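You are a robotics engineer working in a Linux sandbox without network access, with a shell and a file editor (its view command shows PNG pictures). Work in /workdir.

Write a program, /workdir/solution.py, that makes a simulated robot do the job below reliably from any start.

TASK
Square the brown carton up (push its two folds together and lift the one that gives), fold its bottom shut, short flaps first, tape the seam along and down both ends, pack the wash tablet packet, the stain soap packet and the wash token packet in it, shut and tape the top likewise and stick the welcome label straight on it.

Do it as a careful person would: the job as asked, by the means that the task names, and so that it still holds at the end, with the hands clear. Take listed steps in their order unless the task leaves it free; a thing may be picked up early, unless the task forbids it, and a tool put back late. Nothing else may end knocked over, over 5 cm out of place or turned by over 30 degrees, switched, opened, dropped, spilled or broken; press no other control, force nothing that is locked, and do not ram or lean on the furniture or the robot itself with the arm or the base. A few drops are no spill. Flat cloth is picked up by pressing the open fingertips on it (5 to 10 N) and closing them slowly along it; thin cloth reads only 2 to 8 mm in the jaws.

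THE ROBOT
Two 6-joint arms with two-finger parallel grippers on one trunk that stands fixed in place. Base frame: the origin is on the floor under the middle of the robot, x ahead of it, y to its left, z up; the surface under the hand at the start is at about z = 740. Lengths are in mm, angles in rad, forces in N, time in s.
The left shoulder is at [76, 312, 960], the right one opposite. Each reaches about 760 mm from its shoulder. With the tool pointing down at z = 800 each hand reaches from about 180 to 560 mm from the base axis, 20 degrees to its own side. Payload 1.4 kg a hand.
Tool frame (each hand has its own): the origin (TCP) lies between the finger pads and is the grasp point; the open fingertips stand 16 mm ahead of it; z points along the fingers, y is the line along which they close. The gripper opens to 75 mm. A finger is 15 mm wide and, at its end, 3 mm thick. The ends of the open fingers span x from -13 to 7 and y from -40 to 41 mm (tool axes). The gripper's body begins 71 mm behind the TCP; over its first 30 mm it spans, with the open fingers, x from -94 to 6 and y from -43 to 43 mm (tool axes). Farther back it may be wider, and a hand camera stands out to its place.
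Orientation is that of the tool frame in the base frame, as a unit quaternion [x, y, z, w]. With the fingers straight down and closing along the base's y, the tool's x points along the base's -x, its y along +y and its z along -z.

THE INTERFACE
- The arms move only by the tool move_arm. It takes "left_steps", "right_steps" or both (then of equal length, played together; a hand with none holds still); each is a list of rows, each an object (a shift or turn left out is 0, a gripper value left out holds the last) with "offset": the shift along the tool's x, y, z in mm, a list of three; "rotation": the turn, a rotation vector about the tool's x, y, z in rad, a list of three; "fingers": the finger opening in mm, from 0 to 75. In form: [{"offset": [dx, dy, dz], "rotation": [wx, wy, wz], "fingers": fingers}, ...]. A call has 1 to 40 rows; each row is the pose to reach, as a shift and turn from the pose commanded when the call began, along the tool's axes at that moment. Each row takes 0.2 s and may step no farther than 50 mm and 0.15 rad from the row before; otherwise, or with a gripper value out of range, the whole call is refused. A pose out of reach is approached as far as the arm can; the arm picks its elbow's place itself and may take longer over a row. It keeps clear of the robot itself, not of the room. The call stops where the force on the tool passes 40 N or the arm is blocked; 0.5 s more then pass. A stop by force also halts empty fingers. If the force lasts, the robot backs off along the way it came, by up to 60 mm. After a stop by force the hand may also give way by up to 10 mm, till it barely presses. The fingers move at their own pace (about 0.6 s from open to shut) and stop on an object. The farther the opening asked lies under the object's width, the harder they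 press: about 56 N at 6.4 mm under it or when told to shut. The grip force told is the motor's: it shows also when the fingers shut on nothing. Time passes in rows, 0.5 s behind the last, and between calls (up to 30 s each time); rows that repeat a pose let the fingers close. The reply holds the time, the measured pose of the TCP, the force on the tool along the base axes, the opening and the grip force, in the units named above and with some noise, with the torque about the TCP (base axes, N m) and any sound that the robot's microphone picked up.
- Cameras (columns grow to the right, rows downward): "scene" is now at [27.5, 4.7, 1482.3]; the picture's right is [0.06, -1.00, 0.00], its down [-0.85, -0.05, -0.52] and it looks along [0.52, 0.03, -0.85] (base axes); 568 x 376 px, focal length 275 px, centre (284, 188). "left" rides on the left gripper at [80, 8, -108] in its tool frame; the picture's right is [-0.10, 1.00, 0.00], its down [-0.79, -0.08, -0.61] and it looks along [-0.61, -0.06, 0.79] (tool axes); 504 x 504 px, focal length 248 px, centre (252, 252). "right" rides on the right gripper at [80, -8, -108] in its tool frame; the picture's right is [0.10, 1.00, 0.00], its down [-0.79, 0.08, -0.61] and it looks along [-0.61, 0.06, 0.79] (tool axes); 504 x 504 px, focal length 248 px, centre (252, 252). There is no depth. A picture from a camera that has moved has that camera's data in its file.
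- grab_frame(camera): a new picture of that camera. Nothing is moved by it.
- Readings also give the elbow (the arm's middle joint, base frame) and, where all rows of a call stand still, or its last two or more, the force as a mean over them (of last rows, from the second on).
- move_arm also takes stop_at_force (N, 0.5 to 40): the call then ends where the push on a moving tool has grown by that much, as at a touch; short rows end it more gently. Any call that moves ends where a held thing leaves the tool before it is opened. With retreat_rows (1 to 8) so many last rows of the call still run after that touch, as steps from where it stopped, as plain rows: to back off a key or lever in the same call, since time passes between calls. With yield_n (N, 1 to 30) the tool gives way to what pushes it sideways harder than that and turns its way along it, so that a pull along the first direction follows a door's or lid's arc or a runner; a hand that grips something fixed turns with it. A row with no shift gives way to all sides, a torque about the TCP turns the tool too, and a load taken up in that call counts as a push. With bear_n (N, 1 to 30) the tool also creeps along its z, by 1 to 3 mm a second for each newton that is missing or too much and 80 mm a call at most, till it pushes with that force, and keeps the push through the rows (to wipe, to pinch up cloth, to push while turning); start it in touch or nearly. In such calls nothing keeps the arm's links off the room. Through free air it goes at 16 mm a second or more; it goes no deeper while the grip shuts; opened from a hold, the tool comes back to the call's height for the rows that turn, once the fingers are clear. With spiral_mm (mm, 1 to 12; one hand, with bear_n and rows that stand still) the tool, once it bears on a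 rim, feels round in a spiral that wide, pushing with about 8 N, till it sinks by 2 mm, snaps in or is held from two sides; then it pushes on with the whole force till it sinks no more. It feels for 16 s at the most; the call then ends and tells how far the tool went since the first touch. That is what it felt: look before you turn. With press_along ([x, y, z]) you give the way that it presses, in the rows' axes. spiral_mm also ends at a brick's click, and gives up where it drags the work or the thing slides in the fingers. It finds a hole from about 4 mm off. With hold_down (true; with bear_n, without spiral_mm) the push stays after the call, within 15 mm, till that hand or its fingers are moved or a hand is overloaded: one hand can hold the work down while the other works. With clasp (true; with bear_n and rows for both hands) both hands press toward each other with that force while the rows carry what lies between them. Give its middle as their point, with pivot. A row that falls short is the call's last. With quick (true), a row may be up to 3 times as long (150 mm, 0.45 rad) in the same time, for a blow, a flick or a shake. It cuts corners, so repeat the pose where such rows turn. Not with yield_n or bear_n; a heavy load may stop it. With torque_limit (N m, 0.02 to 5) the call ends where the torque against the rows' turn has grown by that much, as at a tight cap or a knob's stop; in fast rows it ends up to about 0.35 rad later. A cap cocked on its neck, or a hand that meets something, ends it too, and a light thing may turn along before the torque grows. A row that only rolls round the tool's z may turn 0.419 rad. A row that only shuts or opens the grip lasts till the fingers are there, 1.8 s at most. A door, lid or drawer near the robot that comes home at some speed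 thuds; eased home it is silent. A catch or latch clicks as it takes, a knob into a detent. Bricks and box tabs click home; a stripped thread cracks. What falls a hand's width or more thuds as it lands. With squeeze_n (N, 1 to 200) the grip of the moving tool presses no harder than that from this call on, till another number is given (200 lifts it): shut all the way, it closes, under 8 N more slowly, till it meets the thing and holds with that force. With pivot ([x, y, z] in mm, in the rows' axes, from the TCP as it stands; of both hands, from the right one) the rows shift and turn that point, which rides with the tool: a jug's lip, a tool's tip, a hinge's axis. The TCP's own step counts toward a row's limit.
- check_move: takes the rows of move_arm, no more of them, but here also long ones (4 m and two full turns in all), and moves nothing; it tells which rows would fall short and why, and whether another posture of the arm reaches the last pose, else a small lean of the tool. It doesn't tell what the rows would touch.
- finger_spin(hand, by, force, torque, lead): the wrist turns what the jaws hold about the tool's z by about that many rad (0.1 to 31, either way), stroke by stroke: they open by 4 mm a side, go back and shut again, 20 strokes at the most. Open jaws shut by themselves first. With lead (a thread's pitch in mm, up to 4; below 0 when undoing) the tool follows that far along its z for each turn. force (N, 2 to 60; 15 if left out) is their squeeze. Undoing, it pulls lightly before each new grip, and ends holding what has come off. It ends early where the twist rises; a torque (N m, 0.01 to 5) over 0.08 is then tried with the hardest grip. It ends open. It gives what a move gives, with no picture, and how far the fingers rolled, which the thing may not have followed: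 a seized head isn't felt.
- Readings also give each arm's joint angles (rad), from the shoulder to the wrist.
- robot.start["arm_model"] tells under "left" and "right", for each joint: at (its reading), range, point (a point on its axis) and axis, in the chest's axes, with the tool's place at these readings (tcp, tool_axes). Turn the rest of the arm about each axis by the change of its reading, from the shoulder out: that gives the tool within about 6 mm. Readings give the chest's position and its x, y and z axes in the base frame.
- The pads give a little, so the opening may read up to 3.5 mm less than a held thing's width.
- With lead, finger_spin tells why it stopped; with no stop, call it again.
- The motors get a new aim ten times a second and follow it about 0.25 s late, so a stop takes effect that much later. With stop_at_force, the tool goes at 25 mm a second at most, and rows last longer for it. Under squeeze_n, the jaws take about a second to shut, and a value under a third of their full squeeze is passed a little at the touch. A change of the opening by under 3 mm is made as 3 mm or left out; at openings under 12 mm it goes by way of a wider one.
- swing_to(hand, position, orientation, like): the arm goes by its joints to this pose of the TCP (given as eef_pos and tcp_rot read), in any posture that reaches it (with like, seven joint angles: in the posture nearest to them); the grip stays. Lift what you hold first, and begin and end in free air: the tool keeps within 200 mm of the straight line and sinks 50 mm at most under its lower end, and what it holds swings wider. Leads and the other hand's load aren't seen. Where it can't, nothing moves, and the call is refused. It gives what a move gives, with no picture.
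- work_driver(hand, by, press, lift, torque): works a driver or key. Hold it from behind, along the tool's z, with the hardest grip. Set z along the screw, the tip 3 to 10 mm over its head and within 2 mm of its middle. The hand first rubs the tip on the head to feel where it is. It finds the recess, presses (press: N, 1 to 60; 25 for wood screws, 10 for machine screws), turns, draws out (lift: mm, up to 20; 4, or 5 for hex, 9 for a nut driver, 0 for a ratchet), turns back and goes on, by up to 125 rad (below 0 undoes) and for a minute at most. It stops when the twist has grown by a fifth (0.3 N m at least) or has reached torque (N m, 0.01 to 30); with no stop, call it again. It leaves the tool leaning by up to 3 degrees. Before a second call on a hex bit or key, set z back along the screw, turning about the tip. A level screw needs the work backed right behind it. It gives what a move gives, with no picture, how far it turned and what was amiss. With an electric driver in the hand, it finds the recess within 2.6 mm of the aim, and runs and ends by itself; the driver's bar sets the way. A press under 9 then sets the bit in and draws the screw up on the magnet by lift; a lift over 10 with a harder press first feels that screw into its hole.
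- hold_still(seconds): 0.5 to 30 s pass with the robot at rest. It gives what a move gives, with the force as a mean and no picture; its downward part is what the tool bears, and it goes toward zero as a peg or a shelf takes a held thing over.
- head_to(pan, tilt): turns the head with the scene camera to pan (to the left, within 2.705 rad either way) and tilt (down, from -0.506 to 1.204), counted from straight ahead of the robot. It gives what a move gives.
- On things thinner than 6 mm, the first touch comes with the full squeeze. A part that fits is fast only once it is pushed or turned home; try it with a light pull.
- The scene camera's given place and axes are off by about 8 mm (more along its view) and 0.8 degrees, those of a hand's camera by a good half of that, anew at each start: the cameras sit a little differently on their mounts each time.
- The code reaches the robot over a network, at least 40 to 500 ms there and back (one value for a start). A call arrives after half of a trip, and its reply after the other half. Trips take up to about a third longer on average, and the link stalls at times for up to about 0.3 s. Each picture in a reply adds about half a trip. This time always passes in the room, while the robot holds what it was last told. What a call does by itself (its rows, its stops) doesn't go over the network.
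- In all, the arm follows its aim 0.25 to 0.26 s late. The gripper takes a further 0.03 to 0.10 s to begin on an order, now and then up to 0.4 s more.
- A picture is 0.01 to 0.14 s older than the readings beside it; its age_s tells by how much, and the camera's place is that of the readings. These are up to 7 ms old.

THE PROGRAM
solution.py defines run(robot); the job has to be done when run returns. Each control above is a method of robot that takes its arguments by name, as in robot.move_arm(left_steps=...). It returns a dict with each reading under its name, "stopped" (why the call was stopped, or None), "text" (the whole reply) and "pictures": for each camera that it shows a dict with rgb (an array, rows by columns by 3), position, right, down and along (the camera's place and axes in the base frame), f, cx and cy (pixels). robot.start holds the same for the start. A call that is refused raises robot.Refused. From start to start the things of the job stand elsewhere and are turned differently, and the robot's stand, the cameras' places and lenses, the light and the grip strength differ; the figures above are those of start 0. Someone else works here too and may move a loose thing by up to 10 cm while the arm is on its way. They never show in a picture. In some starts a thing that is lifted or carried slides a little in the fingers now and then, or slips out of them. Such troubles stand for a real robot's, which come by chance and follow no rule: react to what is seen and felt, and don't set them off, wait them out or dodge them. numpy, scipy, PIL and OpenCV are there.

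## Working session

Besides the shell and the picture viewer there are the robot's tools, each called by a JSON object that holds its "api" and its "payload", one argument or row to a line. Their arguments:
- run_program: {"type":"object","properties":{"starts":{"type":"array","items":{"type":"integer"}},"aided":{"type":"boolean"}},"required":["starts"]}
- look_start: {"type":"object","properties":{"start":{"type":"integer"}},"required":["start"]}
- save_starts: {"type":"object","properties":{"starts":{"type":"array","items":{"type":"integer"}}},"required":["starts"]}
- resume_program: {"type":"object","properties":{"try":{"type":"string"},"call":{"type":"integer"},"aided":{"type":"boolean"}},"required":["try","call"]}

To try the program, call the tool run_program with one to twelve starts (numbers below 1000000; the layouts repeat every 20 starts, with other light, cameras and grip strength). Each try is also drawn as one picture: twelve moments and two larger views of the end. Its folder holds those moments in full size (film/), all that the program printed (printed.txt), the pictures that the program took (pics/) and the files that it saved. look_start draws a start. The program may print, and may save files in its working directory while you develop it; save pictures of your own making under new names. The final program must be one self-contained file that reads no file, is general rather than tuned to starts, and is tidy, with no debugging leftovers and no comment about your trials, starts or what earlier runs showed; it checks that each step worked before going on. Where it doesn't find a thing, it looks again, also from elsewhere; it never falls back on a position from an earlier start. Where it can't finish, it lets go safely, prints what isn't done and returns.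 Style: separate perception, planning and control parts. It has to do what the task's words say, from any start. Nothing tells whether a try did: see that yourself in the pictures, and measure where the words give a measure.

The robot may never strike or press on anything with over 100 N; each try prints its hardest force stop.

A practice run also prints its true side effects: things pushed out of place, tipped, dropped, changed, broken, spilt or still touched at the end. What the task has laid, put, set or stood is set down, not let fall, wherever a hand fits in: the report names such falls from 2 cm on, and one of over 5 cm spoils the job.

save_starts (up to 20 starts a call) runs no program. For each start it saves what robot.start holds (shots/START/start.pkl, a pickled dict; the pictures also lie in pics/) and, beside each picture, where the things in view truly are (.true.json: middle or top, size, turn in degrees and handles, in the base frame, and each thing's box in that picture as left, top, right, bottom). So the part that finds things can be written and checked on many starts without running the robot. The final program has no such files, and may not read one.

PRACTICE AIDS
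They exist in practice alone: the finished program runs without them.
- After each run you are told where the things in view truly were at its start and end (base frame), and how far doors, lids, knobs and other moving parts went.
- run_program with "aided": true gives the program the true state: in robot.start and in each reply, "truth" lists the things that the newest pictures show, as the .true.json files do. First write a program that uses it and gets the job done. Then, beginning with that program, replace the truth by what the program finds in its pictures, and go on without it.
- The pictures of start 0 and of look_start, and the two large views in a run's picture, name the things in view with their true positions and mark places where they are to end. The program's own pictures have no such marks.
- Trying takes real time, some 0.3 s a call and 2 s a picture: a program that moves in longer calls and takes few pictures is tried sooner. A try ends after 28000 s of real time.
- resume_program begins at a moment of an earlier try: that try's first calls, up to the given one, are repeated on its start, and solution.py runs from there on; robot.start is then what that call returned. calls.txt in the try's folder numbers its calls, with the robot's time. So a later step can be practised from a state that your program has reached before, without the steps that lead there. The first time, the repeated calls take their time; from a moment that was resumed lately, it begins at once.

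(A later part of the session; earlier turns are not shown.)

{"api": "run_program", "payload": {
  "starts": [65,67,68,69,70,71,72,73,74,75,76,77],
  "aided": true
}}

```text
start 65: the program ran to its end; ended at 1564 s after 868 calls; force stops 0; side effects: none; picture: runs/115_start65/film.png
truly, at the start (base frame, mm): brown carton middle [345.0, 70.0, 742.0], turned -90.0 degrees; wash tablet packet middle [429.0, 314.0, 758.0], turned -83.0 degrees; brown carton inside top [300.0, 70.0, 818.0], turned -90.0 degrees; stain soap packet middle [321.0, 269.0, 755.0], turned 101.0 degrees; wash token packet middle [545.0, 335.0, 755.0], turned 8.0 degrees; welcome label middle [440.0, -285.0, 815.0], turned -90.0 degrees; brown carton back bottom flap middle [256.0, -80.0, 751.0], turned to 0.0 degrees (shut 90.0, open 0.0); brown carton back wall middle [345.0, -80.0, 751.0], turned to 178.0 degrees (shut 90.0, open 0.0); brown carton front bottom flap middle [256.0, 70.0, 742.0], turned to 0.0 degrees (shut 90.0, open 0.0); brown carton left bottom flap middle [260.0, 105.0, 748.0], turned to 0.0 degrees (shut 90.0, open 0.0); brown carton left wall middle [345.0, 105.0, 748.0], turned to 2.0 degrees (shut 90.0, open 0.0); brown carton left top flap middle [430.0, 105.0, 748.0], turned to 0.0 degrees (shut 90.0, open 0.0); brown carton back top flap middle [434.0, -80.0, 751.0], turned to 0.0 degrees (shut 90.0, open 0.0); brown carton front top flap middle [434.0, 70.0, 742.0], turned to 0.0 degrees (shut 90.0, open 0.0); label feeder middle [466.0, -285.0, 777.0], turned -90.0 degrees; leaflet middle [684.0, 50.0, 873.0], turned -90.0 degrees
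truly, at the end (base frame, mm): welcome label middle [392.0, 86.0, 845.0], turned -91.0 degrees; red tape gun middle [349.0, -439.0, 769.0], turned -2.0 degrees; label feeder middle [466.0, -285.0, 777.0], turned -90.0 degrees; brown carton back top flap middle [385.0, 88.0, 843.0], turned to 90.4 degrees (shut 90.0, open 0.0); brown carton back wall middle [386.0, 126.0, 792.0], turned to 92.6 degrees (shut 90.0, open 0.0)
truly, parts that move: brown carton back bottom flap turns from 90 (shut) to 0 (open) degrees: 0 at the start, -2.6 to 90.4 on the way, 90 at the end; brown carton back wall turns from 90 (shut) to 0 (open) degrees: 178 at the start, 45 to 178 on the way, 92.6 at the end; brown carton front bottom flap turns from 90 (shut) to 0 (open) degrees: 0 at the start, 0 to 90.4 on the way, 90 at the end; brown carton left bottom flap turns from 90 (shut) to 0 (open) degrees: 0 at the start, 0 to 165.8 on the way, 89.7 at the end; brown carton left wall turns from 90 (shut) to 0 (open) degrees: 2 at the start, 2 to 135 on the way, 87.4 at the end; brown carton left top flap turns from 90 (shut) to 0 (open) degrees: 0 at the start, 0 to 162.5 on the way, 91.4 at the end; brown carton back top flap turns from 90 (shut) to 0 (open) degrees: 0 at the start, -2.4 to 90.4 on the way, 90.4 at the end; brown carton front top flap turns from 90 (shut) to 0 (open) degrees: 0 at the start, -2.5 to 90.4 on the way, 90.2 at the end
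Trouble (square the carton up): a move ended early: left hand out of reach, approached as far as the arm can: row 5 (row 5: the arm would meet the robot's body; short by 3.0 mm and 0.0 rad).
Trouble (tape the bottom): the tape gun has slid in the fingers.
Done.

start 67: the program ran to its end; ended at 1558 s after 798 calls; force stops 0; side effects: none; picture: runs/115_start67/film.png
truly, at the start (base frame, mm): brown carton middle [390.0, 8.0, 742.0], turned -74.0 degrees; wash tablet packet middle [590.0, 48.0, 758.0], turned -78.0 degrees; brown carton inside top [347.0, -4.0, 818.0], turned -74.0 degrees; stain soap packet middle [366.0, 242.0, 755.0], turned -95.0 degrees; wash token packet middle [494.0, 202.0, 755.0], turned 11.0 degrees; welcome label middle [596.0, -309.0, 815.0], turned -103.0 degrees; brown carton back bottom flap middle [346.0, -161.0, 751.0], turned to 0.0 degrees (shut 90.0, open 0.0); brown carton left bottom flap middle [299.0, 18.0, 748.0], turned to 0.0 degrees (shut 90.0, open 0.0); brown carton left wall middle [381.0, 42.0, 748.0], turned to 2.0 degrees (shut 90.0, open 0.0); brown carton back wall middle [431.0, -136.0, 751.0], turned to 178.0 degrees (shut 90.0, open 0.0); brown carton front bottom flap middle [305.0, -16.0, 742.0], turned to 0.0 degrees (shut 90.0, open 0.0); brown carton left top flap middle [462.0, 65.0, 748.0], turned to 0.0 degrees (shut 90.0, open 0.0); brown carton front top flap middle [476.0, 32.0, 742.0], turned to 0.0 degrees (shut 90.0, open 0.0); brown carton back top flap middle [517.0, -112.0, 751.0], turned to 0.0 degrees (shut 90.0, open 0.0); label feeder middle [622.0, -315.0, 777.0], turned -103.0 degrees
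truly, at the end (base frame, mm): brown carton middle [411.0, 23.0, 792.0], turned -170.0 degrees; welcome label middle [385.0, 131.0, 845.0], turned -80.0 degrees; red tape gun middle [454.0, -514.0, 769.0], turned 3.0 degrees; brown carton back top flap middle [384.0, 136.0, 843.0], turned to 90.4 degrees (shut 90.0, open 0.0); brown carton back wall middle [377.0, 173.0, 792.0], turned to 92.6 degrees (shut 90.0, open 0.0); brown carton right top flap middle [321.0, 86.0, 836.0], turned to 95.3 degrees (shut 90.0, open 0.0); label feeder middle [622.0, -315.0, 777.0], turned -103.0 degrees
truly, parts that move: brown carton back bottom flap turns from 90 (shut) to 0 (open) degrees: 0 at the start, -4.9 to 90.5 on the way, 90 at the end; brown carton left bottom flap turns from 90 (shut) to 0 (open) degrees: 0 at the start, -0.3 to 165.7 on the way, 89.7 at the end; brown carton left wall turns from 90 (shut) to 0 (open) degrees: 2 at the start, 2 to 135 on the way, 87.4 at the end; brown carton back wall turns from 90 (shut) to 0 (open) degrees: 178 at the start, 45 to 178 on the way, 92.6 at the end; brown carton front bottom flap turns from 90 (shut) to 0 (open) degrees: 0 at the start, -1.6 to 90.5 on the way, 90 at the end; brown carton left top flap turns from 90 (shut) to 0 (open) degrees: 0 at the start, 0 to 162.2 on the way, 93.4 at the end; brown carton front top flap turns from 90 (shut) to 0 (open) degrees: 0 at the start, -2.1 to 90.4 on the way, 90.3 at the end; brown carton back top flap turns from 90 (shut) to 0 (open) degrees: 0 at the start, -2.1 to 90.5 on the way, 90.4 at the end
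Done.

start 68: the program ran to its end; ended at 1416 s after 786 calls; force stops 0; side effects: none; picture: runs/115_start68/film.png
truly, at the start (base frame, mm): brown carton middle [476.0, 97.0, 742.0], turned -90.0 degrees; wash tablet packet middle [575.0, 414.0, 758.0], turned -31.0 degrees; brown carton inside top [431.0, 97.0, 818.0], turned -90.0 degrees; stain soap packet middle [348.0, 355.0, 755.0], turned 94.0 degrees; wash token packet middle [683.0, 122.0, 755.0], turned -36.0 degrees; welcome label middle [590.0, -235.0, 815.0], turned -90.0 degrees; brown carton left bottom flap middle [391.0, 132.0, 748.0], turned to 0.0 degrees (shut 90.0, open 0.0); brown carton back bottom flap middle [387.0, -53.0, 751.0], turned to 0.0 degrees (shut 90.0, open 0.0); brown carton left wall middle [476.0, 132.0, 748.0], turned to 2.0 degrees (shut 90.0, open 0.0); brown carton front bottom flap middle [387.0, 97.0, 742.0], turned to 0.0 degrees (shut 90.0, open 0.0); brown carton back wall middle [476.0, -53.0, 751.0], turned to 178.0 degrees (shut 90.0, open 0.0); brown carton left top flap middle [561.0, 132.0, 748.0], turned to 0.0 degrees (shut 90.0, open 0.0); brown carton front top flap middle [565.0, 97.0, 742.0], turned to 0.0 degrees (shut 90.0, open 0.0); brown carton back top flap middle [564.0, -53.0, 751.0], turned to 0.0 degrees (shut 90.0, open 0.0); label feeder middle [616.0, -235.0, 777.0], turned -90.0 degrees
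truly, at the end (base frame, mm): brown carton middle [406.0, 166.0, 792.0], turned 12.0 degrees; welcome label middle [415.0, 125.0, 845.0], turned -78.0 degrees; red tape gun middle [507.0, -390.0, 769.0], turned -2.0 degrees; brown carton front top flap middle [414.0, 129.0, 843.0], turned to 90.4 degrees (shut 90.0, open 0.0); brown carton left top flap middle [353.0, 77.0, 835.0], turned to 96.4 degrees (shut 90.0, open 0.0)
truly, parts that move: brown carton left bottom flap turns from 90 (shut) to 0 (open) degrees: 0 at the start, -0.1 to 161.2 on the way, 89.8 at the end; brown carton back bottom flap turns from 90 (shut) to 0 (open) degrees: 0 at the start, -0.9 to 90.3 on the way, 90 at the end; brown carton left wall turns from 90 (shut) to 0 (open) degrees: 2 at the start, 2 to 135 on the way, 87.4 at the end; brown carton front bottom flap turns from 90 (shut) to 0 (open) degrees: 0 at the start, -0.2 to 90.3 on the way, 90 at the end; brown carton back wall turns from 90 (shut) to 0 (open) degrees: 178 at the start, 45 to 178 on the way, 92.6 at the end; brown carton left top flap turns from 90 (shut) to 0 (open) degrees: 0 at the start, 0 to 167.2 on the way, 96.4 at the end; brown carton front top flap turns from 90 (shut) to 0 (open) degrees: 0 at the start, -2.5 to 90.5 on the way, 90.4 at the end; brown carton back top flap turns from 90 (shut) to 0 (open) degrees: 0 at the start, -1.4 to 90.4 on the way, 90.2 at the end
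Done.

start 69: the program ran to its end; ended at 1376 s after 764 calls; force stops 0; side effects: none; picture: runs/115_start69/film.png
truly, at the start (base frame, mm): brown carton middle [343.0, 38.0, 742.0], turned -77.0 degrees; wash tablet packet middle [454.0, 390.0, 758.0], turned 51.0 degrees; brown carton inside top [299.0, 29.0, 818.0], turned -77.0 degrees; stain soap packet middle [581.0, 218.0, 755.0], turned -74.0 degrees; wash token packet middle [429.0, 257.0, 755.0], turned 173.0 degrees; welcome label middle [575.0, -240.0, 815.0], turned -100.0 degrees; brown carton back wall middle [376.0, -108.0, 751.0], turned to 178.0 degrees (shut 90.0, open 0.0); brown carton back bottom flap middle [289.0, -127.0, 751.0], turned to 0.0 degrees (shut 90.0, open 0.0); brown carton back top flap middle [462.0, -88.0, 751.0], turned to 0.0 degrees (shut 90.0, open 0.0); brown carton front bottom flap middle [256.0, 19.0, 742.0], turned to 0.0 degrees (shut 90.0, open 0.0); brown carton left bottom flap middle [252.0, 54.0, 748.0], turned to 0.0 degrees (shut 90.0, open 0.0); brown carton left wall middle [335.0, 73.0, 748.0], turned to 2.0 degrees (shut 90.0, open 0.0); brown carton front top flap middle [429.0, 58.0, 742.0], turned to 0.0 degrees (shut 90.0, open 0.0); brown carton left top flap middle [418.0, 91.0, 748.0], turned to 0.0 degrees (shut 90.0, open 0.0); label feeder middle [601.0, -245.0, 777.0], turned -100.0 degrees
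truly, at the end (base frame, mm): brown carton middle [380.0, 170.0, 792.0], turned 10.0 degrees; welcome label middle [387.0, 131.0, 845.0], turned -80.0 degrees; red tape gun middle [452.0, -475.0, 769.0], turned -15.0 degrees; brown carton front top flap middle [387.0, 132.0, 843.0], turned to 90.5 degrees (shut 90.0, open 0.0); label feeder middle [601.0, -245.0, 777.0], turned -100.0 degrees; brown carton left top flap middle [324.0, 83.0, 834.0], turned to 97.8 degrees (shut 90.0, open 0.0)
truly, parts that move: brown carton back wall turns from 90 (shut) to 0 (open) degrees: 178 at the start, 46.6 to 178 on the way, 92.6 at the end; brown carton back bottom flap turns from 90 (shut) to 0 (open) degrees: 0 at the start, -4 to 90.5 on the way, 90 at the end; brown carton back top flap turns from 90 (shut) to 0 (open) degrees: 0 at the start, -1.8 to 90.4 on the way, 90.2 at the end; brown carton front bottom flap turns from 90 (shut) to 0 (open) degrees: 0 at the start, -0.4 to 90.5 on the way, 90.1 at the end; brown carton left bottom flap turns from 90 (shut) to 0 (open) degrees: 0 at the start, -0.6 to 168.9 on the way, 89.7 at the end; brown carton left wall turns from 90 (shut) to 0 (open) degrees: 2 at the start, 2 to 133.4 on the way, 87.4 at the end; brown carton front top flap turns from 90 (shut) to 0 (open) degrees: 0 at the start, -2.2 to 90.5 on the way, 90.5 at the end; brown carton left top flap turns from 90 (shut) to 0 (open) degrees: 0 at the start, 0 to 166.8 on the way, 97.8 at the end
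Done.

start 70: the program ran to its end; ended at 1632 s after 857 calls; force stops 0; side effects: none; picture: runs/115_start70/film.png
truly, at the start (base frame, mm): brown carton middle [495.0, -30.0, 742.0], turned -90.0 degrees; wash tablet packet middle [522.0, 213.0, 758.0], turned -114.0 degrees; brown carton inside top [450.0, -30.0, 818.0], turned -90.0 degrees; stain soap packet middle [630.0, 168.0, 755.0], turned 88.0 degrees; wash token packet middle [678.0, 66.0, 755.0], turned 59.0 degrees; welcome label middle [590.0, -385.0, 815.0], turned -90.0 degrees; brown carton back bottom flap middle [406.0, -180.0, 751.0], turned to 0.0 degrees (shut 90.0, open 0.0); brown carton front bottom flap middle [406.0, -30.0, 742.0], turned to 0.0 degrees (shut 90.0, open 0.0); brown carton left bottom flap middle [410.0, 5.0, 748.0], turned to 0.0 degrees (shut 90.0, open 0.0); brown carton back wall middle [495.0, -180.0, 751.0], turned to 178.0 degrees (shut 90.0, open 0.0); brown carton left wall middle [495.0, 5.0, 748.0], turned to 2.0 degrees (shut 90.0, open 0.0); brown carton back top flap middle [584.0, -180.0, 751.0], turned to 0.0 degrees (shut 90.0, open 0.0); brown carton front top flap middle [584.0, -30.0, 742.0], turned to 0.0 degrees (shut 90.0, open 0.0); brown carton left top flap middle [580.0, 5.0, 748.0], turned to 0.0 degrees (shut 90.0, open 0.0); label feeder middle [616.0, -385.0, 777.0], turned -90.0 degrees
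truly, at the end (base frame, mm): welcome label middle [426.0, 126.0, 845.0], turned -79.0 degrees; red tape gun middle [499.0, -538.0, 769.0], turned -3.0 degrees; brown carton back top flap middle [424.0, 128.0, 843.0], turned to 90.3 degrees (shut 90.0, open 0.0); brown carton back wall middle [416.0, 166.0, 792.0], turned to 92.6 degrees (shut 90.0, open 0.0); label feeder middle [616.0, -385.0, 777.0], turned -90.0 degrees; brown carton right top flap middle [362.0, 78.0, 838.0], turned to 92.3 degrees (shut 90.0, open 0.0)
truly, parts that move: brown carton back bottom flap turns from 90 (shut) to 0 (open) degrees: 0 at the start, -2.4 to 90.4 on the way, 90 at the end; brown carton front bottom flap turns from 90 (shut) to 0 (open) degrees: 0 at the start, -0.4 to 90.4 on the way, 90 at the end; brown carton left bottom flap turns from 90 (shut) to 0 (open) degrees: 0 at the start, 0 to 167.6 on the way, 89.7 at the end; brown carton back wall turns from 90 (shut) to 0 (open) degrees: 178 at the start, 45 to 178 on the way, 92.6 at the end; brown carton left wall turns from 90 (shut) to 0 (open) degrees: 2 at the start, 2 to 135 on the way, 87.4 at the end; brown carton back top flap turns from 90 (shut) to 0 (open) degrees: 0 at the start, -1.2 to 90.4 on the way, 90.3 at the end; brown carton front top flap turns from 90 (shut) to 0 (open) degrees: 0 at the start, -2.4 to 90.3 on the way, 90.2 at the end; brown carton left top flap turns from 90 (shut) to 0 (open) degrees: 0 at the start, 0 to 162.8 on the way, 90.5 at the end
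Trouble (fold the bottom shut): the left hand has no posture for the step.
Done.

start 71: the program ran to its end; ended at 1498 s after 832 calls; force stops 0; side effects: none; picture: runs/115_start71/film.png
truly, at the start (base frame, mm): brown carton middle [404.0, 8.0, 742.0], turned -83.0 degrees; wash tablet packet middle [559.0, 221.0, 758.0], turned -11.0 degrees; brown carton inside top [360.0, 2.0, 818.0], turned -83.0 degrees; stain soap packet middle [412.0, 208.0, 755.0], turned 120.0 degrees; wash token packet middle [583.0, 114.0, 755.0], turned -42.0 degrees; welcome label middle [376.0, -319.0, 815.0], turned -84.0 degrees; brown carton left bottom flap middle [316.0, 32.0, 748.0], turned to 0.0 degrees (shut 90.0, open 0.0); brown carton back bottom flap middle [335.0, -152.0, 751.0], turned to 0.0 degrees (shut 90.0, open 0.0); brown carton left wall middle [400.0, 42.0, 748.0], turned to 2.0 degrees (shut 90.0, open 0.0); brown carton front bottom flap middle [316.0, -4.0, 742.0], turned to 0.0 degrees (shut 90.0, open 0.0); brown carton back wall middle [423.0, -141.0, 751.0], turned to 178.0 degrees (shut 90.0, open 0.0); brown carton left top flap middle [484.0, 53.0, 748.0], turned to 0.0 degrees (shut 90.0, open 0.0); brown carton front top flap middle [492.0, 19.0, 742.0], turned to 0.0 degrees (shut 90.0, open 0.0); label feeder middle [402.0, -316.0, 777.0], turned -84.0 degrees; brown carton back top flap middle [512.0, -130.0, 751.0], turned to 0.0 degrees (shut 90.0, open 0.0)
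truly, at the end (base frame, mm): brown carton middle [406.0, 157.0, 792.0], turned 26.0 degrees; welcome label middle [455.0, 56.0, 845.0], turned -64.0 degrees; label feeder middle [402.0, -316.0, 777.0], turned -84.0 degrees; red tape gun middle [496.0, -515.0, 769.0], turned 1.0 degrees; brown carton front top flap middle [423.0, 123.0, 843.0], turned to 90.4 degrees (shut 90.0, open 0.0); brown carton right top flap middle [510.0, 121.0, 836.0], turned to 94.2 degrees (shut 90.0, open 0.0)
truly, parts that move: brown carton left bottom flap turns from 90 (shut) to 0 (open) degrees: 0 at the start, 0 to 168.7 on the way, 89.9 at the end; brown carton back bottom flap turns from 90 (shut) to 0 (open) degrees: 0 at the start, -3.8 to 90.4 on the way, 90 at the end; brown carton left wall turns from 90 (shut) to 0 (open) degrees: 2 at the start, 2 to 135 on the way, 87.4 at the end; brown carton front bottom flap turns from 90 (shut) to 0 (open) degrees: 0 at the start, 0 to 90.4 on the way, 90 at the end; brown carton back wall turns from 90 (shut) to 0 (open) degrees: 178 at the start, 45 to 178 on the way, 92.6 at the end; brown carton left top flap turns from 90 (shut) to 0 (open) degrees: 0 at the start, 0 to 171 on the way, 96.4 at the end; brown carton front top flap turns from 90 (shut) to 0 (open) degrees: 0 at the start, -2.3 to 90.5 on the way, 90.4 at the end; brown carton back top flap turns from 90 (shut) to 0 (open) degrees: 0 at the start, -2.5 to 90.4 on the way, 90.3 at the end
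Done.

start 72: the program ran to its end; ended at 1443 s after 839 calls; force stops 0; side effects: none; picture: runs/115_start72/film.png
truly, at the start (base frame, mm): wash tablet packet middle [461.0, 400.0, 758.0], turned -92.0 degrees; brown carton inside top [381.0, 189.0, 818.0], turned -101.0 degrees; stain soap packet middle [345.0, 424.0, 755.0], turned 143.0 degrees; wash token packet middle [207.0, 299.0, 755.0], turned 116.0 degrees; welcome label middle [547.0, -224.0, 815.0], turned -82.0 degrees; brown carton back bottom flap middle [308.0, 50.0, 751.0], turned to 0.0 degrees (shut 90.0, open 0.0); brown carton back wall middle [395.0, 33.0, 751.0], turned to 178.0 degrees (shut 90.0, open 0.0); brown carton left bottom flap middle [348.0, 231.0, 748.0], turned to 0.0 degrees (shut 90.0, open 0.0); brown carton front bottom flap middle [338.0, 197.0, 742.0], turned to 0.0 degrees (shut 90.0, open 0.0); brown carton back top flap middle [482.0, 15.0, 751.0], turned to 0.0 degrees (shut 90.0, open 0.0); brown carton left wall middle [432.0, 214.0, 748.0], turned to 2.0 degrees (shut 90.0, open 0.0); brown carton front top flap middle [512.0, 162.0, 742.0], turned to 0.0 degrees (shut 90.0, open 0.0); brown carton left top flap middle [515.0, 197.0, 748.0], turned to 0.0 degrees (shut 90.0, open 0.0); leaflet middle [676.0, 176.0, 873.0], turned -105.0 degrees; label feeder middle [573.0, -220.0, 777.0], turned -82.0 degrees
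truly, at the end (base frame, mm): brown carton middle [388.0, 65.0, 792.0], turned 178.0 degrees; welcome label middle [383.0, 113.0, 845.0], turned -92.0 degrees; red tape gun middle [425.0, -402.0, 769.0], turned 7.0 degrees; brown carton back top flap middle [386.0, 181.0, 843.0], turned to 90.4 degrees (shut 90.0, open 0.0); brown carton back wall middle [387.0, 219.0, 792.0], turned to 92.6 degrees (shut 90.0, open 0.0); brown carton right top flap middle [314.0, 146.0, 834.0], turned to 97.3 degrees (shut 90.0, open 0.0); brown carton front top flap middle [389.0, 103.0, 843.0], turned to 90.3 degrees (shut 90.0, open 0.0); brown carton right wall middle [276.0, 146.0, 792.0], turned to 87.4 degrees (shut 90.0, open 0.0); label feeder middle [573.0, -220.0, 777.0], turned -82.0 degrees
truly, parts that move: brown carton back bottom flap turns from 90 (shut) to 0 (open) degrees: 0 at the start, -2.7 to 90.4 on the way, 90 at the end; brown carton back wall turns from 90 (shut) to 0 (open) degrees: 178 at the start, 50.3 to 178 on the way, 92.6 at the end; brown carton left bottom flap turns from 90 (shut) to 0 (open) degrees: 0 at the start, 0 to 164.8 on the way, 89.7 at the end; brown carton front bottom flap turns from 90 (shut) to 0 (open) degrees: 0 at the start, 0 to 90.4 on the way, 90 at the end; brown carton back top flap turns from 90 (shut) to 0 (open) degrees: 0 at the start, -1.6 to 90.5 on the way, 90.4 at the end; brown carton left wall turns from 90 (shut) to 0 (open) degrees: 2 at the start, 2 to 129.7 on the way, 87.4 at the end; brown carton front top flap turns from 90 (shut) to 0 (open) degrees: 0 at the start, -2 to 90.4 on the way, 90.3 at the end; brown carton left top flap turns from 90 (shut) to 0 (open) degrees: 0 at the start, 0 to 164.1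 on the way, 93.9 at the end
Trouble (square the carton up): a move ended early: right hand out of reach, approached as far as the arm can: row 1 (row 1: the arm would meet the robot's body; short by 6.0 mm and 0.0 rad).
Done.

start 73: the program ran to its end; ended at 1361 s after 801 calls; force stops 1, the hardest at 40 N; side effects: none; picture: runs/115_start73/film.png
truly, at the start (base frame, mm): wash tablet packet middle [501.0, 210.0, 758.0], turned 169.0 degrees; brown carton inside top [412.0, 18.0, 818.0], turned -124.0 degrees; stain soap packet middle [384.0, 290.0, 755.0], turned 44.0 degrees; wash token packet middle [620.0, 72.0, 755.0], turned -12.0 degrees; welcome label middle [617.0, -336.0, 815.0], turned -84.0 degrees; brown carton back bottom flap middle [291.0, -82.0, 751.0], turned to 0.0 degrees (shut 90.0, open 0.0); brown carton back wall middle [365.0, -131.0, 751.0], turned to 178.0 degrees (shut 90.0, open 0.0); brown carton back top flap middle [438.0, -181.0, 751.0], turned to 0.0 degrees (shut 90.0, open 0.0); brown carton left bottom flap middle [398.0, 69.0, 748.0], turned to 0.0 degrees (shut 90.0, open 0.0); brown carton front bottom flap middle [375.0, 42.0, 742.0], turned to 0.0 degrees (shut 90.0, open 0.0); brown carton left wall middle [469.0, 21.0, 748.0], turned to 2.0 degrees (shut 90.0, open 0.0); brown carton front top flap middle [522.0, -58.0, 742.0], turned to 0.0 degrees (shut 90.0, open 0.0); brown carton left top flap middle [539.0, -26.0, 748.0], turned to 0.0 degrees (shut 90.0, open 0.0); label feeder middle [643.0, -333.0, 777.0], turned -84.0 degrees
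truly, at the end (base frame, mm): brown carton middle [410.0, 4.0, 792.0], turned -170.0 degrees; welcome label middle [385.0, 111.0, 845.0], turned -80.0 degrees; red tape gun middle [459.0, -540.0, 769.0], turned -9.0 degrees; brown carton back top flap middle [383.0, 116.0, 843.0], turned to 90.4 degrees (shut 90.0, open 0.0); brown carton back wall middle [376.0, 154.0, 792.0], turned to 92.6 degrees (shut 90.0, open 0.0)
truly, parts that move: brown carton back bottom flap turns from 90 (shut) to 0 (open) degrees: 0 at the start, -3.1 to 90.3 on the way, 90 at the end; brown carton back wall turns from 90 (shut) to 0 (open) degrees: 178 at the start, 45 to 178 on the way, 92.6 at the end; brown carton back top flap turns from 90 (shut) to 0 (open) degrees: 0 at the start, -2.2 to 90.5 on the way, 90.4 at the end; brown carton left bottom flap turns from 90 (shut) to 0 (open) degrees: 0 at the start, -0.8 to 161.8 on the way, 89.7 at the end; brown carton front bottom flap turns from 90 (shut) to 0 (open) degrees: 0 at the start, 0 to 90.3 on the way, 90 at the end; brown carton left wall turns from 90 (shut) to 0 (open) degrees: 2 at the start, 2 to 135 on the way, 87.4 at the end; brown carton front top flap turns from 90 (shut) to 0 (open) degrees: 0 at the start, -2.7 to 90.4 on the way, 90.2 at the end; brown carton left top flap turns from 90 (shut) to 0 (open) degrees: 0 at the start, 0 to 166.2 on the way, 93.4 at the end
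Trouble (make room): the wash tablet packet was missed.
Trouble (stick the label on): a move ended early: stopped in row 38 (left hand): the force on the tool passed its limit at 40 N (the readings are from after the stop); the commanded pose is now the measured one.
Done.

start 74: the program ran to its end; ended at 1256 s after 768 calls; force stops 0; side effects: none; picture: runs/115_start74/film.png
truly, at the start (base frame, mm): brown carton middle [347.0, -61.0, 742.0], turned -85.0 degrees; wash tablet packet middle [373.0, 198.0, 758.0], turned 111.0 degrees; brown carton inside top [303.0, -65.0, 818.0], turned -85.0 degrees; stain soap packet middle [559.0, 298.0, 755.0], turned -155.0 degrees; wash token packet middle [264.0, 206.0, 755.0], turned 177.0 degrees; welcome label middle [557.0, -359.0, 815.0], turned -92.0 degrees; brown carton front bottom flap middle [259.0, -69.0, 742.0], turned to 0.0 degrees (shut 90.0, open 0.0); brown carton left bottom flap middle [259.0, -34.0, 748.0], turned to 0.0 degrees (shut 90.0, open 0.0); brown carton left wall middle [344.0, -26.0, 748.0], turned to 2.0 degrees (shut 90.0, open 0.0); brown carton back wall middle [361.0, -210.0, 751.0], turned to 178.0 degrees (shut 90.0, open 0.0); brown carton back bottom flap middle [273.0, -219.0, 751.0], turned to 0.0 degrees (shut 90.0, open 0.0); brown carton front top flap middle [436.0, -53.0, 742.0], turned to 0.0 degrees (shut 90.0, open 0.0); brown carton left top flap middle [428.0, -18.0, 748.0], turned to 0.0 degrees (shut 90.0, open 0.0); brown carton back top flap middle [450.0, -202.0, 751.0], turned to 0.0 degrees (shut 90.0, open 0.0); label feeder middle [583.0, -360.0, 777.0], turned -92.0 degrees; leaflet middle [708.0, -3.0, 873.0], turned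 -86.0 degrees
truly, at the end (base frame, mm): brown carton middle [397.0, 163.0, 792.0], turned -1.0 degrees; welcome label middle [393.0, 55.0, 845.0], turned -91.0 degrees; red tape gun middle [454.0, -576.0, 769.0], turned 5.0 degrees; brown carton front top flap middle [397.0, 125.0, 843.0], turned to 90.4 degrees (shut 90.0, open 0.0); label feeder middle [583.0, -360.0, 777.0], turned -92.0 degrees; brown carton left top flap middle [325.0, 89.0, 835.0], turned to 95.7 degrees (shut 90.0, open 0.0)
truly, parts that move: brown carton front bottom flap turns from 90 (shut) to 0 (open) degrees: 0 at the start, 0 to 90.4 on the way, 90 at the end; brown carton left bottom flap turns from 90 (shut) to 0 (open) degrees: 0 at the start, -0.8 to 165.2 on the way, 89.7 at the end; brown carton left wall turns from 90 (shut) to 0 (open) degrees: 2 at the start, 2 to 135 on the way, 87.4 at the end; brown carton back wall turns from 90 (shut) to 0 (open) degrees: 178 at the start, 45 to 178 on the way, 92.6 at the end; brown carton back bottom flap turns from 90 (shut) to 0 (open) degrees: 0 at the start, -3.8 to 90.4 on the way, 90 at the end; brown carton front top flap turns from 90 (shut) to 0 (open) degrees: 0 at the start, -2.9 to 90.5 on the way, 90.4 at the end; brown carton left top flap turns from 90 (shut) to 0 (open) degrees: 0 at the start, 0 to 166.5 on the way, 95.7 at the end; brown carton back top flap turns from 90 (shut) to 0 (open) degrees: 0 at the start, -2 to 90.4 on the way, 90.3 at the end
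Done.

start 75: the program ran to its end; ended at 1264 s after 776 calls; force stops 0; side effects: none; picture: runs/115_start75/film.png
truly, at the start (base frame, mm): brown carton middle [445.0, -30.0, 742.0], turned -90.0 degrees; wash tablet packet middle [623.0, 130.0, 758.0], turned -13.0 degrees; brown carton inside top [400.0, -30.0, 818.0], turned -90.0 degrees; stain soap packet middle [616.0, 258.0, 755.0], turned 124.0 degrees; wash token packet middle [633.0, 38.0, 755.0], turned -83.0 degrees; welcome label middle [540.0, -385.0, 815.0], turned -90.0 degrees; brown carton left bottom flap middle [360.0, 5.0, 748.0], turned to 0.0 degrees (shut 90.0, open 0.0); brown carton back bottom flap middle [356.0, -180.0, 751.0], turned to 0.0 degrees (shut 90.0, open 0.0); brown carton front bottom flap middle [356.0, -30.0, 742.0], turned to 0.0 degrees (shut 90.0, open 0.0); brown carton left wall middle [445.0, 5.0, 748.0], turned to 2.0 degrees (shut 90.0, open 0.0); brown carton back wall middle [445.0, -180.0, 751.0], turned to 178.0 degrees (shut 90.0, open 0.0); brown carton left top flap middle [530.0, 5.0, 748.0], turned to 0.0 degrees (shut 90.0, open 0.0); brown carton back top flap middle [534.0, -180.0, 751.0], turned to 0.0 degrees (shut 90.0, open 0.0); brown carton front top flap middle [534.0, -30.0, 742.0], turned to 0.0 degrees (shut 90.0, open 0.0); label feeder middle [566.0, -385.0, 777.0], turned -90.0 degrees
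truly, at the end (base frame, mm): brown carton middle [399.0, 161.0, 792.0], turned 10.0 degrees; welcome label middle [406.0, 118.0, 845.0], turned -80.0 degrees; red tape gun middle [453.0, -538.0, 769.0], turned -2.0 degrees; label feeder middle [566.0, -385.0, 777.0], turned -90.0 degrees; brown carton front top flap middle [406.0, 124.0, 843.0], turned to 90.4 degrees (shut 90.0, open 0.0); brown carton left top flap middle [343.0, 74.0, 836.0], turned to 95.0 degrees (shut 90.0, open 0.0)
truly, parts that move: brown carton left bottom flap turns from 90 (shut) to 0 (open) degrees: 0 at the start, -0.3 to 166.9 on the way, 89.9 at the end; brown carton back bottom flap turns from 90 (shut) to 0 (open) degrees: 0 at the start, -4.5 to 90.5 on the way, 90 at the end; brown carton front bottom flap turns from 90 (shut) to 0 (open) degrees: 0 at the start, 0 to 90.5 on the way, 90.1 at the end; brown carton left wall turns from 90 (shut) to 0 (open) degrees: 2 at the start, 2 to 133.1 on the way, 87.4 at the end; brown carton back wall turns from 90 (shut) to 0 (open) degrees: 178 at the start, 46.9 to 178 on the way, 92.6 at the end; brown carton left top flap turns from 90 (shut) to 0 (open) degrees: 0 at the start, 0 to 165 on the way, 95 at the end; brown carton back top flap turns from 90 (shut) to 0 (open) degrees: 0 at the start, -2.2 to 90.4 on the way, 90.2 at the end; brown carton front top flap turns from 90 (shut) to 0 (open) degrees: 0 at the start, -1.9 to 90.5 on the way, 90.4 at the end
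Done.

start 76: the program ran to its end; ended at 1279 s after 783 calls; force stops 0; side effects: none; picture: runs/115_start76/film.png
truly, at the start (base frame, mm): brown carton middle [388.0, 18.0, 742.0], turned -75.0 degrees; wash tablet packet middle [428.0, 343.0, 758.0], turned -33.0 degrees; brown carton inside top [345.0, 6.0, 818.0], turned -75.0 degrees; stain soap packet middle [345.0, 197.0, 755.0], turned 173.0 degrees; wash token packet middle [576.0, 198.0, 755.0], turned -89.0 degrees; welcome label middle [452.0, -306.0, 815.0], turned -97.0 degrees; brown carton left wall middle [379.0, 52.0, 748.0], turned to 2.0 degrees (shut 90.0, open 0.0); brown carton left top flap middle [461.0, 74.0, 748.0], turned to 0.0 degrees (shut 90.0, open 0.0); brown carton left bottom flap middle [297.0, 29.0, 748.0], turned to 0.0 degrees (shut 90.0, open 0.0); brown carton front bottom flap middle [302.0, -5.0, 742.0], turned to 0.0 degrees (shut 90.0, open 0.0); brown carton back bottom flap middle [341.0, -150.0, 751.0], turned to 0.0 degrees (shut 90.0, open 0.0); brown carton front top flap middle [474.0, 41.0, 742.0], turned to 0.0 degrees (shut 90.0, open 0.0); brown carton back wall middle [427.0, -127.0, 751.0], turned to 178.0 degrees (shut 90.0, open 0.0); brown carton back top flap middle [513.0, -104.0, 751.0], turned to 0.0 degrees (shut 90.0, open 0.0); label feeder middle [478.0, -309.0, 777.0], turned -97.0 degrees
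truly, at the end (base frame, mm): brown carton middle [402.0, 168.0, 792.0], turned 12.0 degrees; welcome label middle [407.0, 127.0, 845.0], turned -79.0 degrees; label feeder middle [478.0, -309.0, 777.0], turned -97.0 degrees; red tape gun middle [450.0, -515.0, 769.0], turned -24.0 degrees; brown carton front top flap middle [409.0, 130.0, 843.0], turned to 90.4 degrees (shut 90.0, open 0.0); brown carton left top flap middle [348.0, 80.0, 835.0], turned to 95.8 degrees (shut 90.0, open 0.0)
truly, parts that move: brown carton left wall turns from 90 (shut) to 0 (open) degrees: 2 at the start, 2 to 135 on the way, 87.4 at the end; brown carton left top flap turns from 90 (shut) to 0 (open) degrees: 0 at the start, 0 to 164.4 on the way, 95.8 at the end; brown carton left bottom flap turns from 90 (shut) to 0 (open) degrees: 0 at the start, -0.1 to 165 on the way, 89.9 at the end; brown carton front bottom flap turns from 90 (shut) to 0 (open) degrees: 0 at the start, 0 to 90.5 on the way, 90.1 at the end; brown carton back bottom flap turns from 90 (shut) to 0 (open) degrees: 0 at the start, -2.7 to 90.5 on the way, 90 at the end; brown carton front top flap turns from 90 (shut) to 0 (open) degrees: 0 at the start, -2.1 to 90.5 on the way, 90.4 at the end; brown carton back wall turns from 90 (shut) to 0 (open) degrees: 178 at the start, 45 to 178 on the way, 92.6 at the end; brown carton back top flap turns from 90 (shut) to 0 (open) degrees: 0 at the start, -2 to 90.4 on the way, 90.2 at the end
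Done.

start 77: the program ran to its end; ended at 1534 s after 857 calls; force stops 0; side effects: none; picture: runs/115_start77/film.png
truly, at the start (base frame, mm): brown carton middle [419.0, 190.0, 742.0], turned -68.0 degrees; wash tablet packet middle [661.0, 489.0, 758.0], turned -91.0 degrees; brown carton inside top [378.0, 173.0, 818.0], turned -68.0 degrees; stain soap packet middle [718.0, 378.0, 755.0], turned 92.0 degrees; wash token packet middle [619.0, 268.0, 755.0], turned 148.0 degrees; welcome label middle [607.0, -177.0, 815.0], turned -66.0 degrees; brown carton back bottom flap middle [394.0, 18.0, 751.0], turned to 0.0 degrees (shut 90.0, open 0.0); brown carton front bottom flap middle [337.0, 156.0, 742.0], turned to 0.0 degrees (shut 90.0, open 0.0); brown carton left bottom flap middle [327.0, 190.0, 748.0], turned to 0.0 degrees (shut 90.0, open 0.0); brown carton left wall middle [406.0, 223.0, 748.0], turned to 2.0 degrees (shut 90.0, open 0.0); brown carton back wall middle [476.0, 51.0, 751.0], turned to 178.0 degrees (shut 90.0, open 0.0); brown carton left top flap middle [484.0, 255.0, 748.0], turned to 0.0 degrees (shut 90.0, open 0.0); brown carton front top flap middle [501.0, 224.0, 742.0], turned to 0.0 degrees (shut 90.0, open 0.0); brown carton back top flap middle [558.0, 85.0, 751.0], turned to 0.0 degrees (shut 90.0, open 0.0); label feeder middle [631.0, -167.0, 777.0], turned -66.0 degrees
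truly, at the end (base frame, mm): brown carton middle [424.0, 149.0, 792.0], turned 12.0 degrees; welcome label middle [433.0, 104.0, 845.0], turned -78.0 degrees; brown carton front top flap middle [432.0, 112.0, 843.0], turned to 90.5 degrees (shut 90.0, open 0.0); red tape gun middle [598.0, -378.0, 769.0], turned -19.0 degrees
truly, parts that move: brown carton back bottom flap turns from 90 (shut) to 0 (open) degrees: 0 at the start, -1.5 to 90.4 on the way, 90 at the end; brown carton front bottom flap turns from 90 (shut) to 0 (open) degrees: 0 at the start, -0.2 to 90.4 on the way, 90 at the end; brown carton left bottom flap turns from 90 (shut) to 0 (open) degrees: 0 at the start, -0.2 to 164.5 on the way, 89.9 at the end; brown carton left wall turns from 90 (shut) to 0 (open) degrees: 2 at the start, 2 to 135 on the way, 87.4 at the end; brown carton back wall turns from 90 (shut) to 0 (open) degrees: 178 at the start, 45 to 178 on the way, 92.6 at the end; brown carton left top flap turns from 90 (shut) to 0 (open) degrees: 0 at the start, 0 to 164.8 on the way, 97.3 at the end; brown carton front top flap turns from 90 (shut) to 0 (open) degrees: 0 at the start, -2.5 to 90.5 on the way, 90.5 at the end; brown carton back top flap turns from 90 (shut) to 0 (open) degrees: 0 at the start, -1.3 to 90.4 on the way, 90.3 at the end
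Trouble (make room): the stain soap packet cannot be got out of the way.
Done.
```

```bash
cd /workdir/dev; show(){ n=$(grep -n "$2" ../runs/115_start$1/log.txt | head -1 | cut -d: -f1); echo "== $1"; sed -n "$((n-$3)),$((n+$4))p" ../runs/115_start$1/log.txt | cut -c1-${5:-170}; }; show 73 "force on the tool" 10 6 220; show 70 "RAISE the left hand has no" 8 10 230; python3 t_lf4.py 115
```

```text
== 73
   #762 t1253 r [351 101 856] lag [1 0 1] F [1 0 0] w 11.9 m0.61
   #763 t1255 r [319  95 861] lag [ 2  0 -2] F [1 0 0] w 11.9 m0.64
   #764 t1257 l [381 114 887] lag [ 0  0 -3] F [0 0 0] w 0.0 m0.42
STEP smooth_label
   #765 t1261 l [ 298  300 1015] lag [ 2  0 -1] F [2 1 1] w 0.0 m0.20
   #766 t1265 r [ 303 -303 1013] lag [ 2 -1  0] F [ 2  1 -2] w 11.9 m0.19
SEE #769 carton 1.87 [399  77  11] [88 82 92 88 95] err [ 5.5 -2.   0.3] z792 W87 BT=90 FT=90 LT=93 RT=95
   #770 t1270 l [436 120 891] lag [-1  0  1] F [0 1 0] w 0.0 m0.28
      box [ 393   79 -170] z792 tilt0 up0 W87 BT=90 FT=90 RT=95
   #771 t1279 l [387 117 843] lag [ 40  41 -47] F [0 0 0] w 0.0 m0.49
   HALT stopped in row 38 (left hand): the force on the tool passed its limit at 40 N (the readings are from after the stop); the commanded pose is now the measured one gap 90
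RAISE a move ended early: stopped in row 38 (left hand): the force on the tool passed its limit at 40 N (the readings are from after the stop); the commanded pose is now the measured one follow:1818 < smooth_label:2845 <
PRINT Trouble (stick the label on): a move ended early: stopped in row 38 (left hand): the force on the tool passed its limit at 40 N (the readings are from after the stop); the commanded pose is now the measured one.
STEP recover
   #772 t1280 l [385 117 844] lag [-2  0  0] F [0 0 3] w 19.8 m0.49
   #773 t1281 l [385 117 884] lag [-2  0 -4] F [ 0  0 -1] w 20.0 m0.35
   #774 t1285 l [ 298  301 1017] lag [2 2 0] F [2 0 0] w 20.0 m0.20
== 70
   cpu 4
==== STEP fold the bottom shut #214
STEP true_up
   #216 t383 l [ 376   97 1018] lag [-2  2 -1] F [-4  2 -3] w 50.2 m0.54
      box [378 -15 -91] z866 tilt0 up180 W68 FT=2
   #217 t387 r [ 374 -127 1023] lag [-3  2  2] F [0 1 1] w 50.5 m0.39
      box [377 -15 -91] z866 tilt0 up180 W68 FT=2
SEE #220 carton 1.82 [454 463 -34] [114   4  -5  -2   3] err [ 76.3 477.7  56.8] z866 W68 FT=2
RAISE the left hand has no posture for the step path:1135 < ways:2136 < plan:2485 < approach:2216 < true_up:2492 < fold_shut:2513 < step:3126 < attempt:2882 < run:3131 < <module>:74 < _run_code:88 <
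PRINT Trouble (fold the bottom shut): the left hand has no posture for the step.
STEP recover
   #221 t393 r [ 296 -303 1010] lag [ 1  0 -2] F [ 3 -1  2] w 50.5 m0.24
      box [378 -15 -91] z866 tilt0 up180 W68 FT=2
   #222 t395 l [ 309  301 1014] lag [ 0  1 -1] F [ 0 -1  0] w 50.2 m0.28
      box [377 -15 -91] z866 tilt0 up180 W68 FT=2
SEE #225 carton 1.86 [369 -14 -91] [112   5  -5  -1   2] err [-8.4  0.9  0.1] z866 W68 FT=2
STEP true_up
   #227 t400 l [ 378   97 1020] lag [0 3 1] F [-2  2 -2] w 50.2 m0.54
      box [378 -15 -91] z866 tilt0 up180 W68 FT=2
65 l z53/36 lag37 max90 n15 | r z54/36 lag42 max90 n15 | l z50/37 lag36 max88 n15 | r z46/31 lag39 max90 n15
67 l z52/38 lag37 max90 n16 | r z53/36 lag38 max90 n15 | l z47/35 lag39 max90 n16 | r z49/35 lag37 max90 n14
68 l z52/32 lag42 max90 n17 | r z39/28 lag46 max89 n14 | l z48/36 lag40 max90 n16 | r z45/34 lag60 max90 n15
69 l z52/38 lag39 max90 n15 | r z53/35 lag40 max90 n14 | l z50/37 lag36 max90 n15 | r z47/34 lag40 max86 n14
70 l z52/35 lag40 max90 n15 | r z39/29 lag46 max90 n15 | l z48/35 lag39 max90 n16 | r z47/37 lag60 max90 n14
71 l z53/36 lag38 max90 n16 | r z53/37 lag38 max90 n15 | l z47/36 lag41 max90 n15 | r z44/33 lag46 max90 n14
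72 l z50/35 lag36 max90 n15 | r z51/33 lag42 max87 n14 | l z48/34 lag35 max90 n15 | r z42/32 lag60 max90 n14
73 l z51/35 lag37 max90 n15 | r z41/33 lag52 max90 n15 | l z49/37 lag45 max90 n16 | r z48/34 lag51 max90 n16
74 l z51/36 lag40 max90 n15 | r z52/35 lag40 max90 n14 | l z48/37 lag40 max90 n16 | r z49/35 lag39 max89 n15
75 l z53/36 lag38 max89 n15 | r z52/32 lag44 max90 n14 | l z47/35 lag41 max90 n16 | r z50/34 lag40 max88 n14
76 l z52/37 lag37 max90 n15 | r z50/33 lag38 max90 n14 | l z47/36 lag38 max90 n16 | r z49/32 lag48 max90 n15
77 l z52/36 lag40 max90 n16 | r z39/28 lag47 max90 n14 | l z46/33 lag43 max87 n15 | r z41/31 lag49 max90 n14
```

```bash
cd /workdir/dev; n=$(grep -n "RAISE the stain" ../runs/115_start77/log.txt | head -1 | cut -d: -f1); sed -n "34,$((n+25))p" ../runs/115_start77/log.txt | grep -E "STEP|SEE|RAISE" | cut -c1-120; grep -n "def dragging_move" -A12 ../src/i_moves.py;  grep -n "def dabbing_move" -A10 ../src/i_moves.py
```

```text
SEE #48 leaflet 1.92 [773 124   1]
SEE #48 label 1.94 [ 606 -177  -67] err [-1.3  0.3 -0.6]
SEE #48 tape gun 1.76 [ 598 -378  -19] err [ 2.7 -1.2  0. ]
SEE #48 carton 1.94 [449 122 -68] [2 0 0 0 0] err [ 1.2  0.8 -0.1] z746 W2 
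SEE #48 wash tablet packet 1.98 [660 490  86] err [-0.9  0.7 -2.8]
SEE #48 stain soap packet 1.89 [717 378  91] err [-0.8 -0.5 -0.7]
SEE #48 wash token packet 1.99 [618 269 149] err [-0.8  0.8  0.6]
==== STEP make room #49
STEP park wash token packet
STEP carry_low left wash token packet 
SEE #52 wash token packet 1.88 [619 269 148] err [ 0.2  0.8 -0.4]
SEE #64 wash token packet 1.88 [498 402 149] err [-0.1  3.3 -0.3]
STEP park wash tablet packet
STEP drag_packet wash tablet packet
SEE #67 wash tablet packet 1.95 [664 491  89] err [ 3.4  1.9 -0.3]
SEE #72 wash tablet packet 1.81 [547 470  90] err [1.2 4.9 0.5]
STEP carry_low left wash tablet packet 
SEE #75 wash tablet packet 1.48 [547 468  90] err [1.1 3.5 0. ]
SEE #85 wash tablet packet 1.81 [460 518  90] err [0.2 4.2 0.3]
STEP park stain soap packet
STEP drag_packet stain soap packet
SEE #88 stain soap packet 2.00 [721 378  92] err [ 3.  -0.3 -0.2]
SEE #93 stain soap packet 1.93 [710 377  92] err [ 0.9  1.7 -0.9]
STEP drag_packet stain soap packet
SEE #96 stain soap packet 1.82 [712 376  93] err [ 2.5  1.3 -0.4]
SEE #101 stain soap packet 1.73 [711 376  93] err [1.7 1.3 0.3]
STEP drag_packet stain soap packet
SEE #104 stain soap packet 1.98 [711 378  93] err [ 1.8  2.9 -0.4]
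SEE #109 stain soap packet 1.91 [696 373  99] err [ 1.6  0.9 -0.1]
STEP drag_packet stain soap packet
SEE #112 stain soap packet 1.98 [697 373  99] err [2.9 0.8 0.4]
SEE #117 stain soap packet 2.00 [593 327 100] err [1.9 1.3 0.8]
STEP carry_low left stain soap packet 
SEE #120 stain soap packet 1.86 [591 329 100] err [0.5 3.1 0.9]
SEE #132 stain soap packet 1.81 [377 379 100] err [-0.2  2.9 -0. ]
RAISE the stain soap packet cannot be got out of the way park:2611 < clear_packets:2598 < make_room:2871 < step:3126 < a
STEP recover
SEE #137 carton 1.95 [449 122 -68] [2 0 0 0 0] err [1.3 1.  0. ] z746 W2 
STEP park stain soap packet
STEP park wash tablet packet
STEP park wash token packet
==== STEP square the carton up #139
STEP slide_flat
STEP slide  
SEE #145 carton 1.88 [446 123 -68] [2 0 0 0 0] err [-1.4  2.2 -0.3] z746 W2 
80:def dragging_move(arm, packet, route):
81-    """Press on a packet that is too far to grip, near its trailing edge so that it does not tip, and draw it along a route."""
82-    back = unit(place(route[0]) - place(route[-1]))
83-    edge = np.min((packet.size[:2] / 2 - 5) / (np.abs(back @ route[0][:3, :2]) + 1e-6))
84-    hands, tilts = orientations(-EZ, 70 * DEG)
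85-    spots = shift(place(route) + np.array([edge, edge / 2, 0])[:, None, None, None] * back + packet.size[2] / 2 * EZ)
86-    return Move(arm, hovering(spots @ hands[:, None] @ inv(TIP), 40, 40), tilts / 2 + [[0], [0.8], [1.1]], room=8)
87-
88-
89-def sliding_moves(arms, carton, route):
90-    """Both hands press on the flat or shut carton, far apart, and slide it along a route; one pair of moves for each pair of spots."""
91-    if carton.flat():
92-        places, rim, height = [(150, 0), (140, 85), (140, -85), (0, 100), (70, 100), (-70, 100)], (165, 108), 10
295:def dabbing_move(arm, spots):
296-    """Press shut fingers on some spots of the label."""
297-    hands, tilts = orientations(-EZ, 40 * DEG, rolls=12)
298-    return Move(arm, hovering(shift(np.array(spots, float)) @ hands[:, None] @ inv(TIP), 45, 45), tilts / 2, room=10)
299-
300-
301-def pinning_move(arm):
302-    """Press the label down from its free end up to the fingers that hold it."""
303-    return dabbing_move(arm, [(0, 35, 0), (0, 12, 0), (0, -10, 0)])
304-
305-
```

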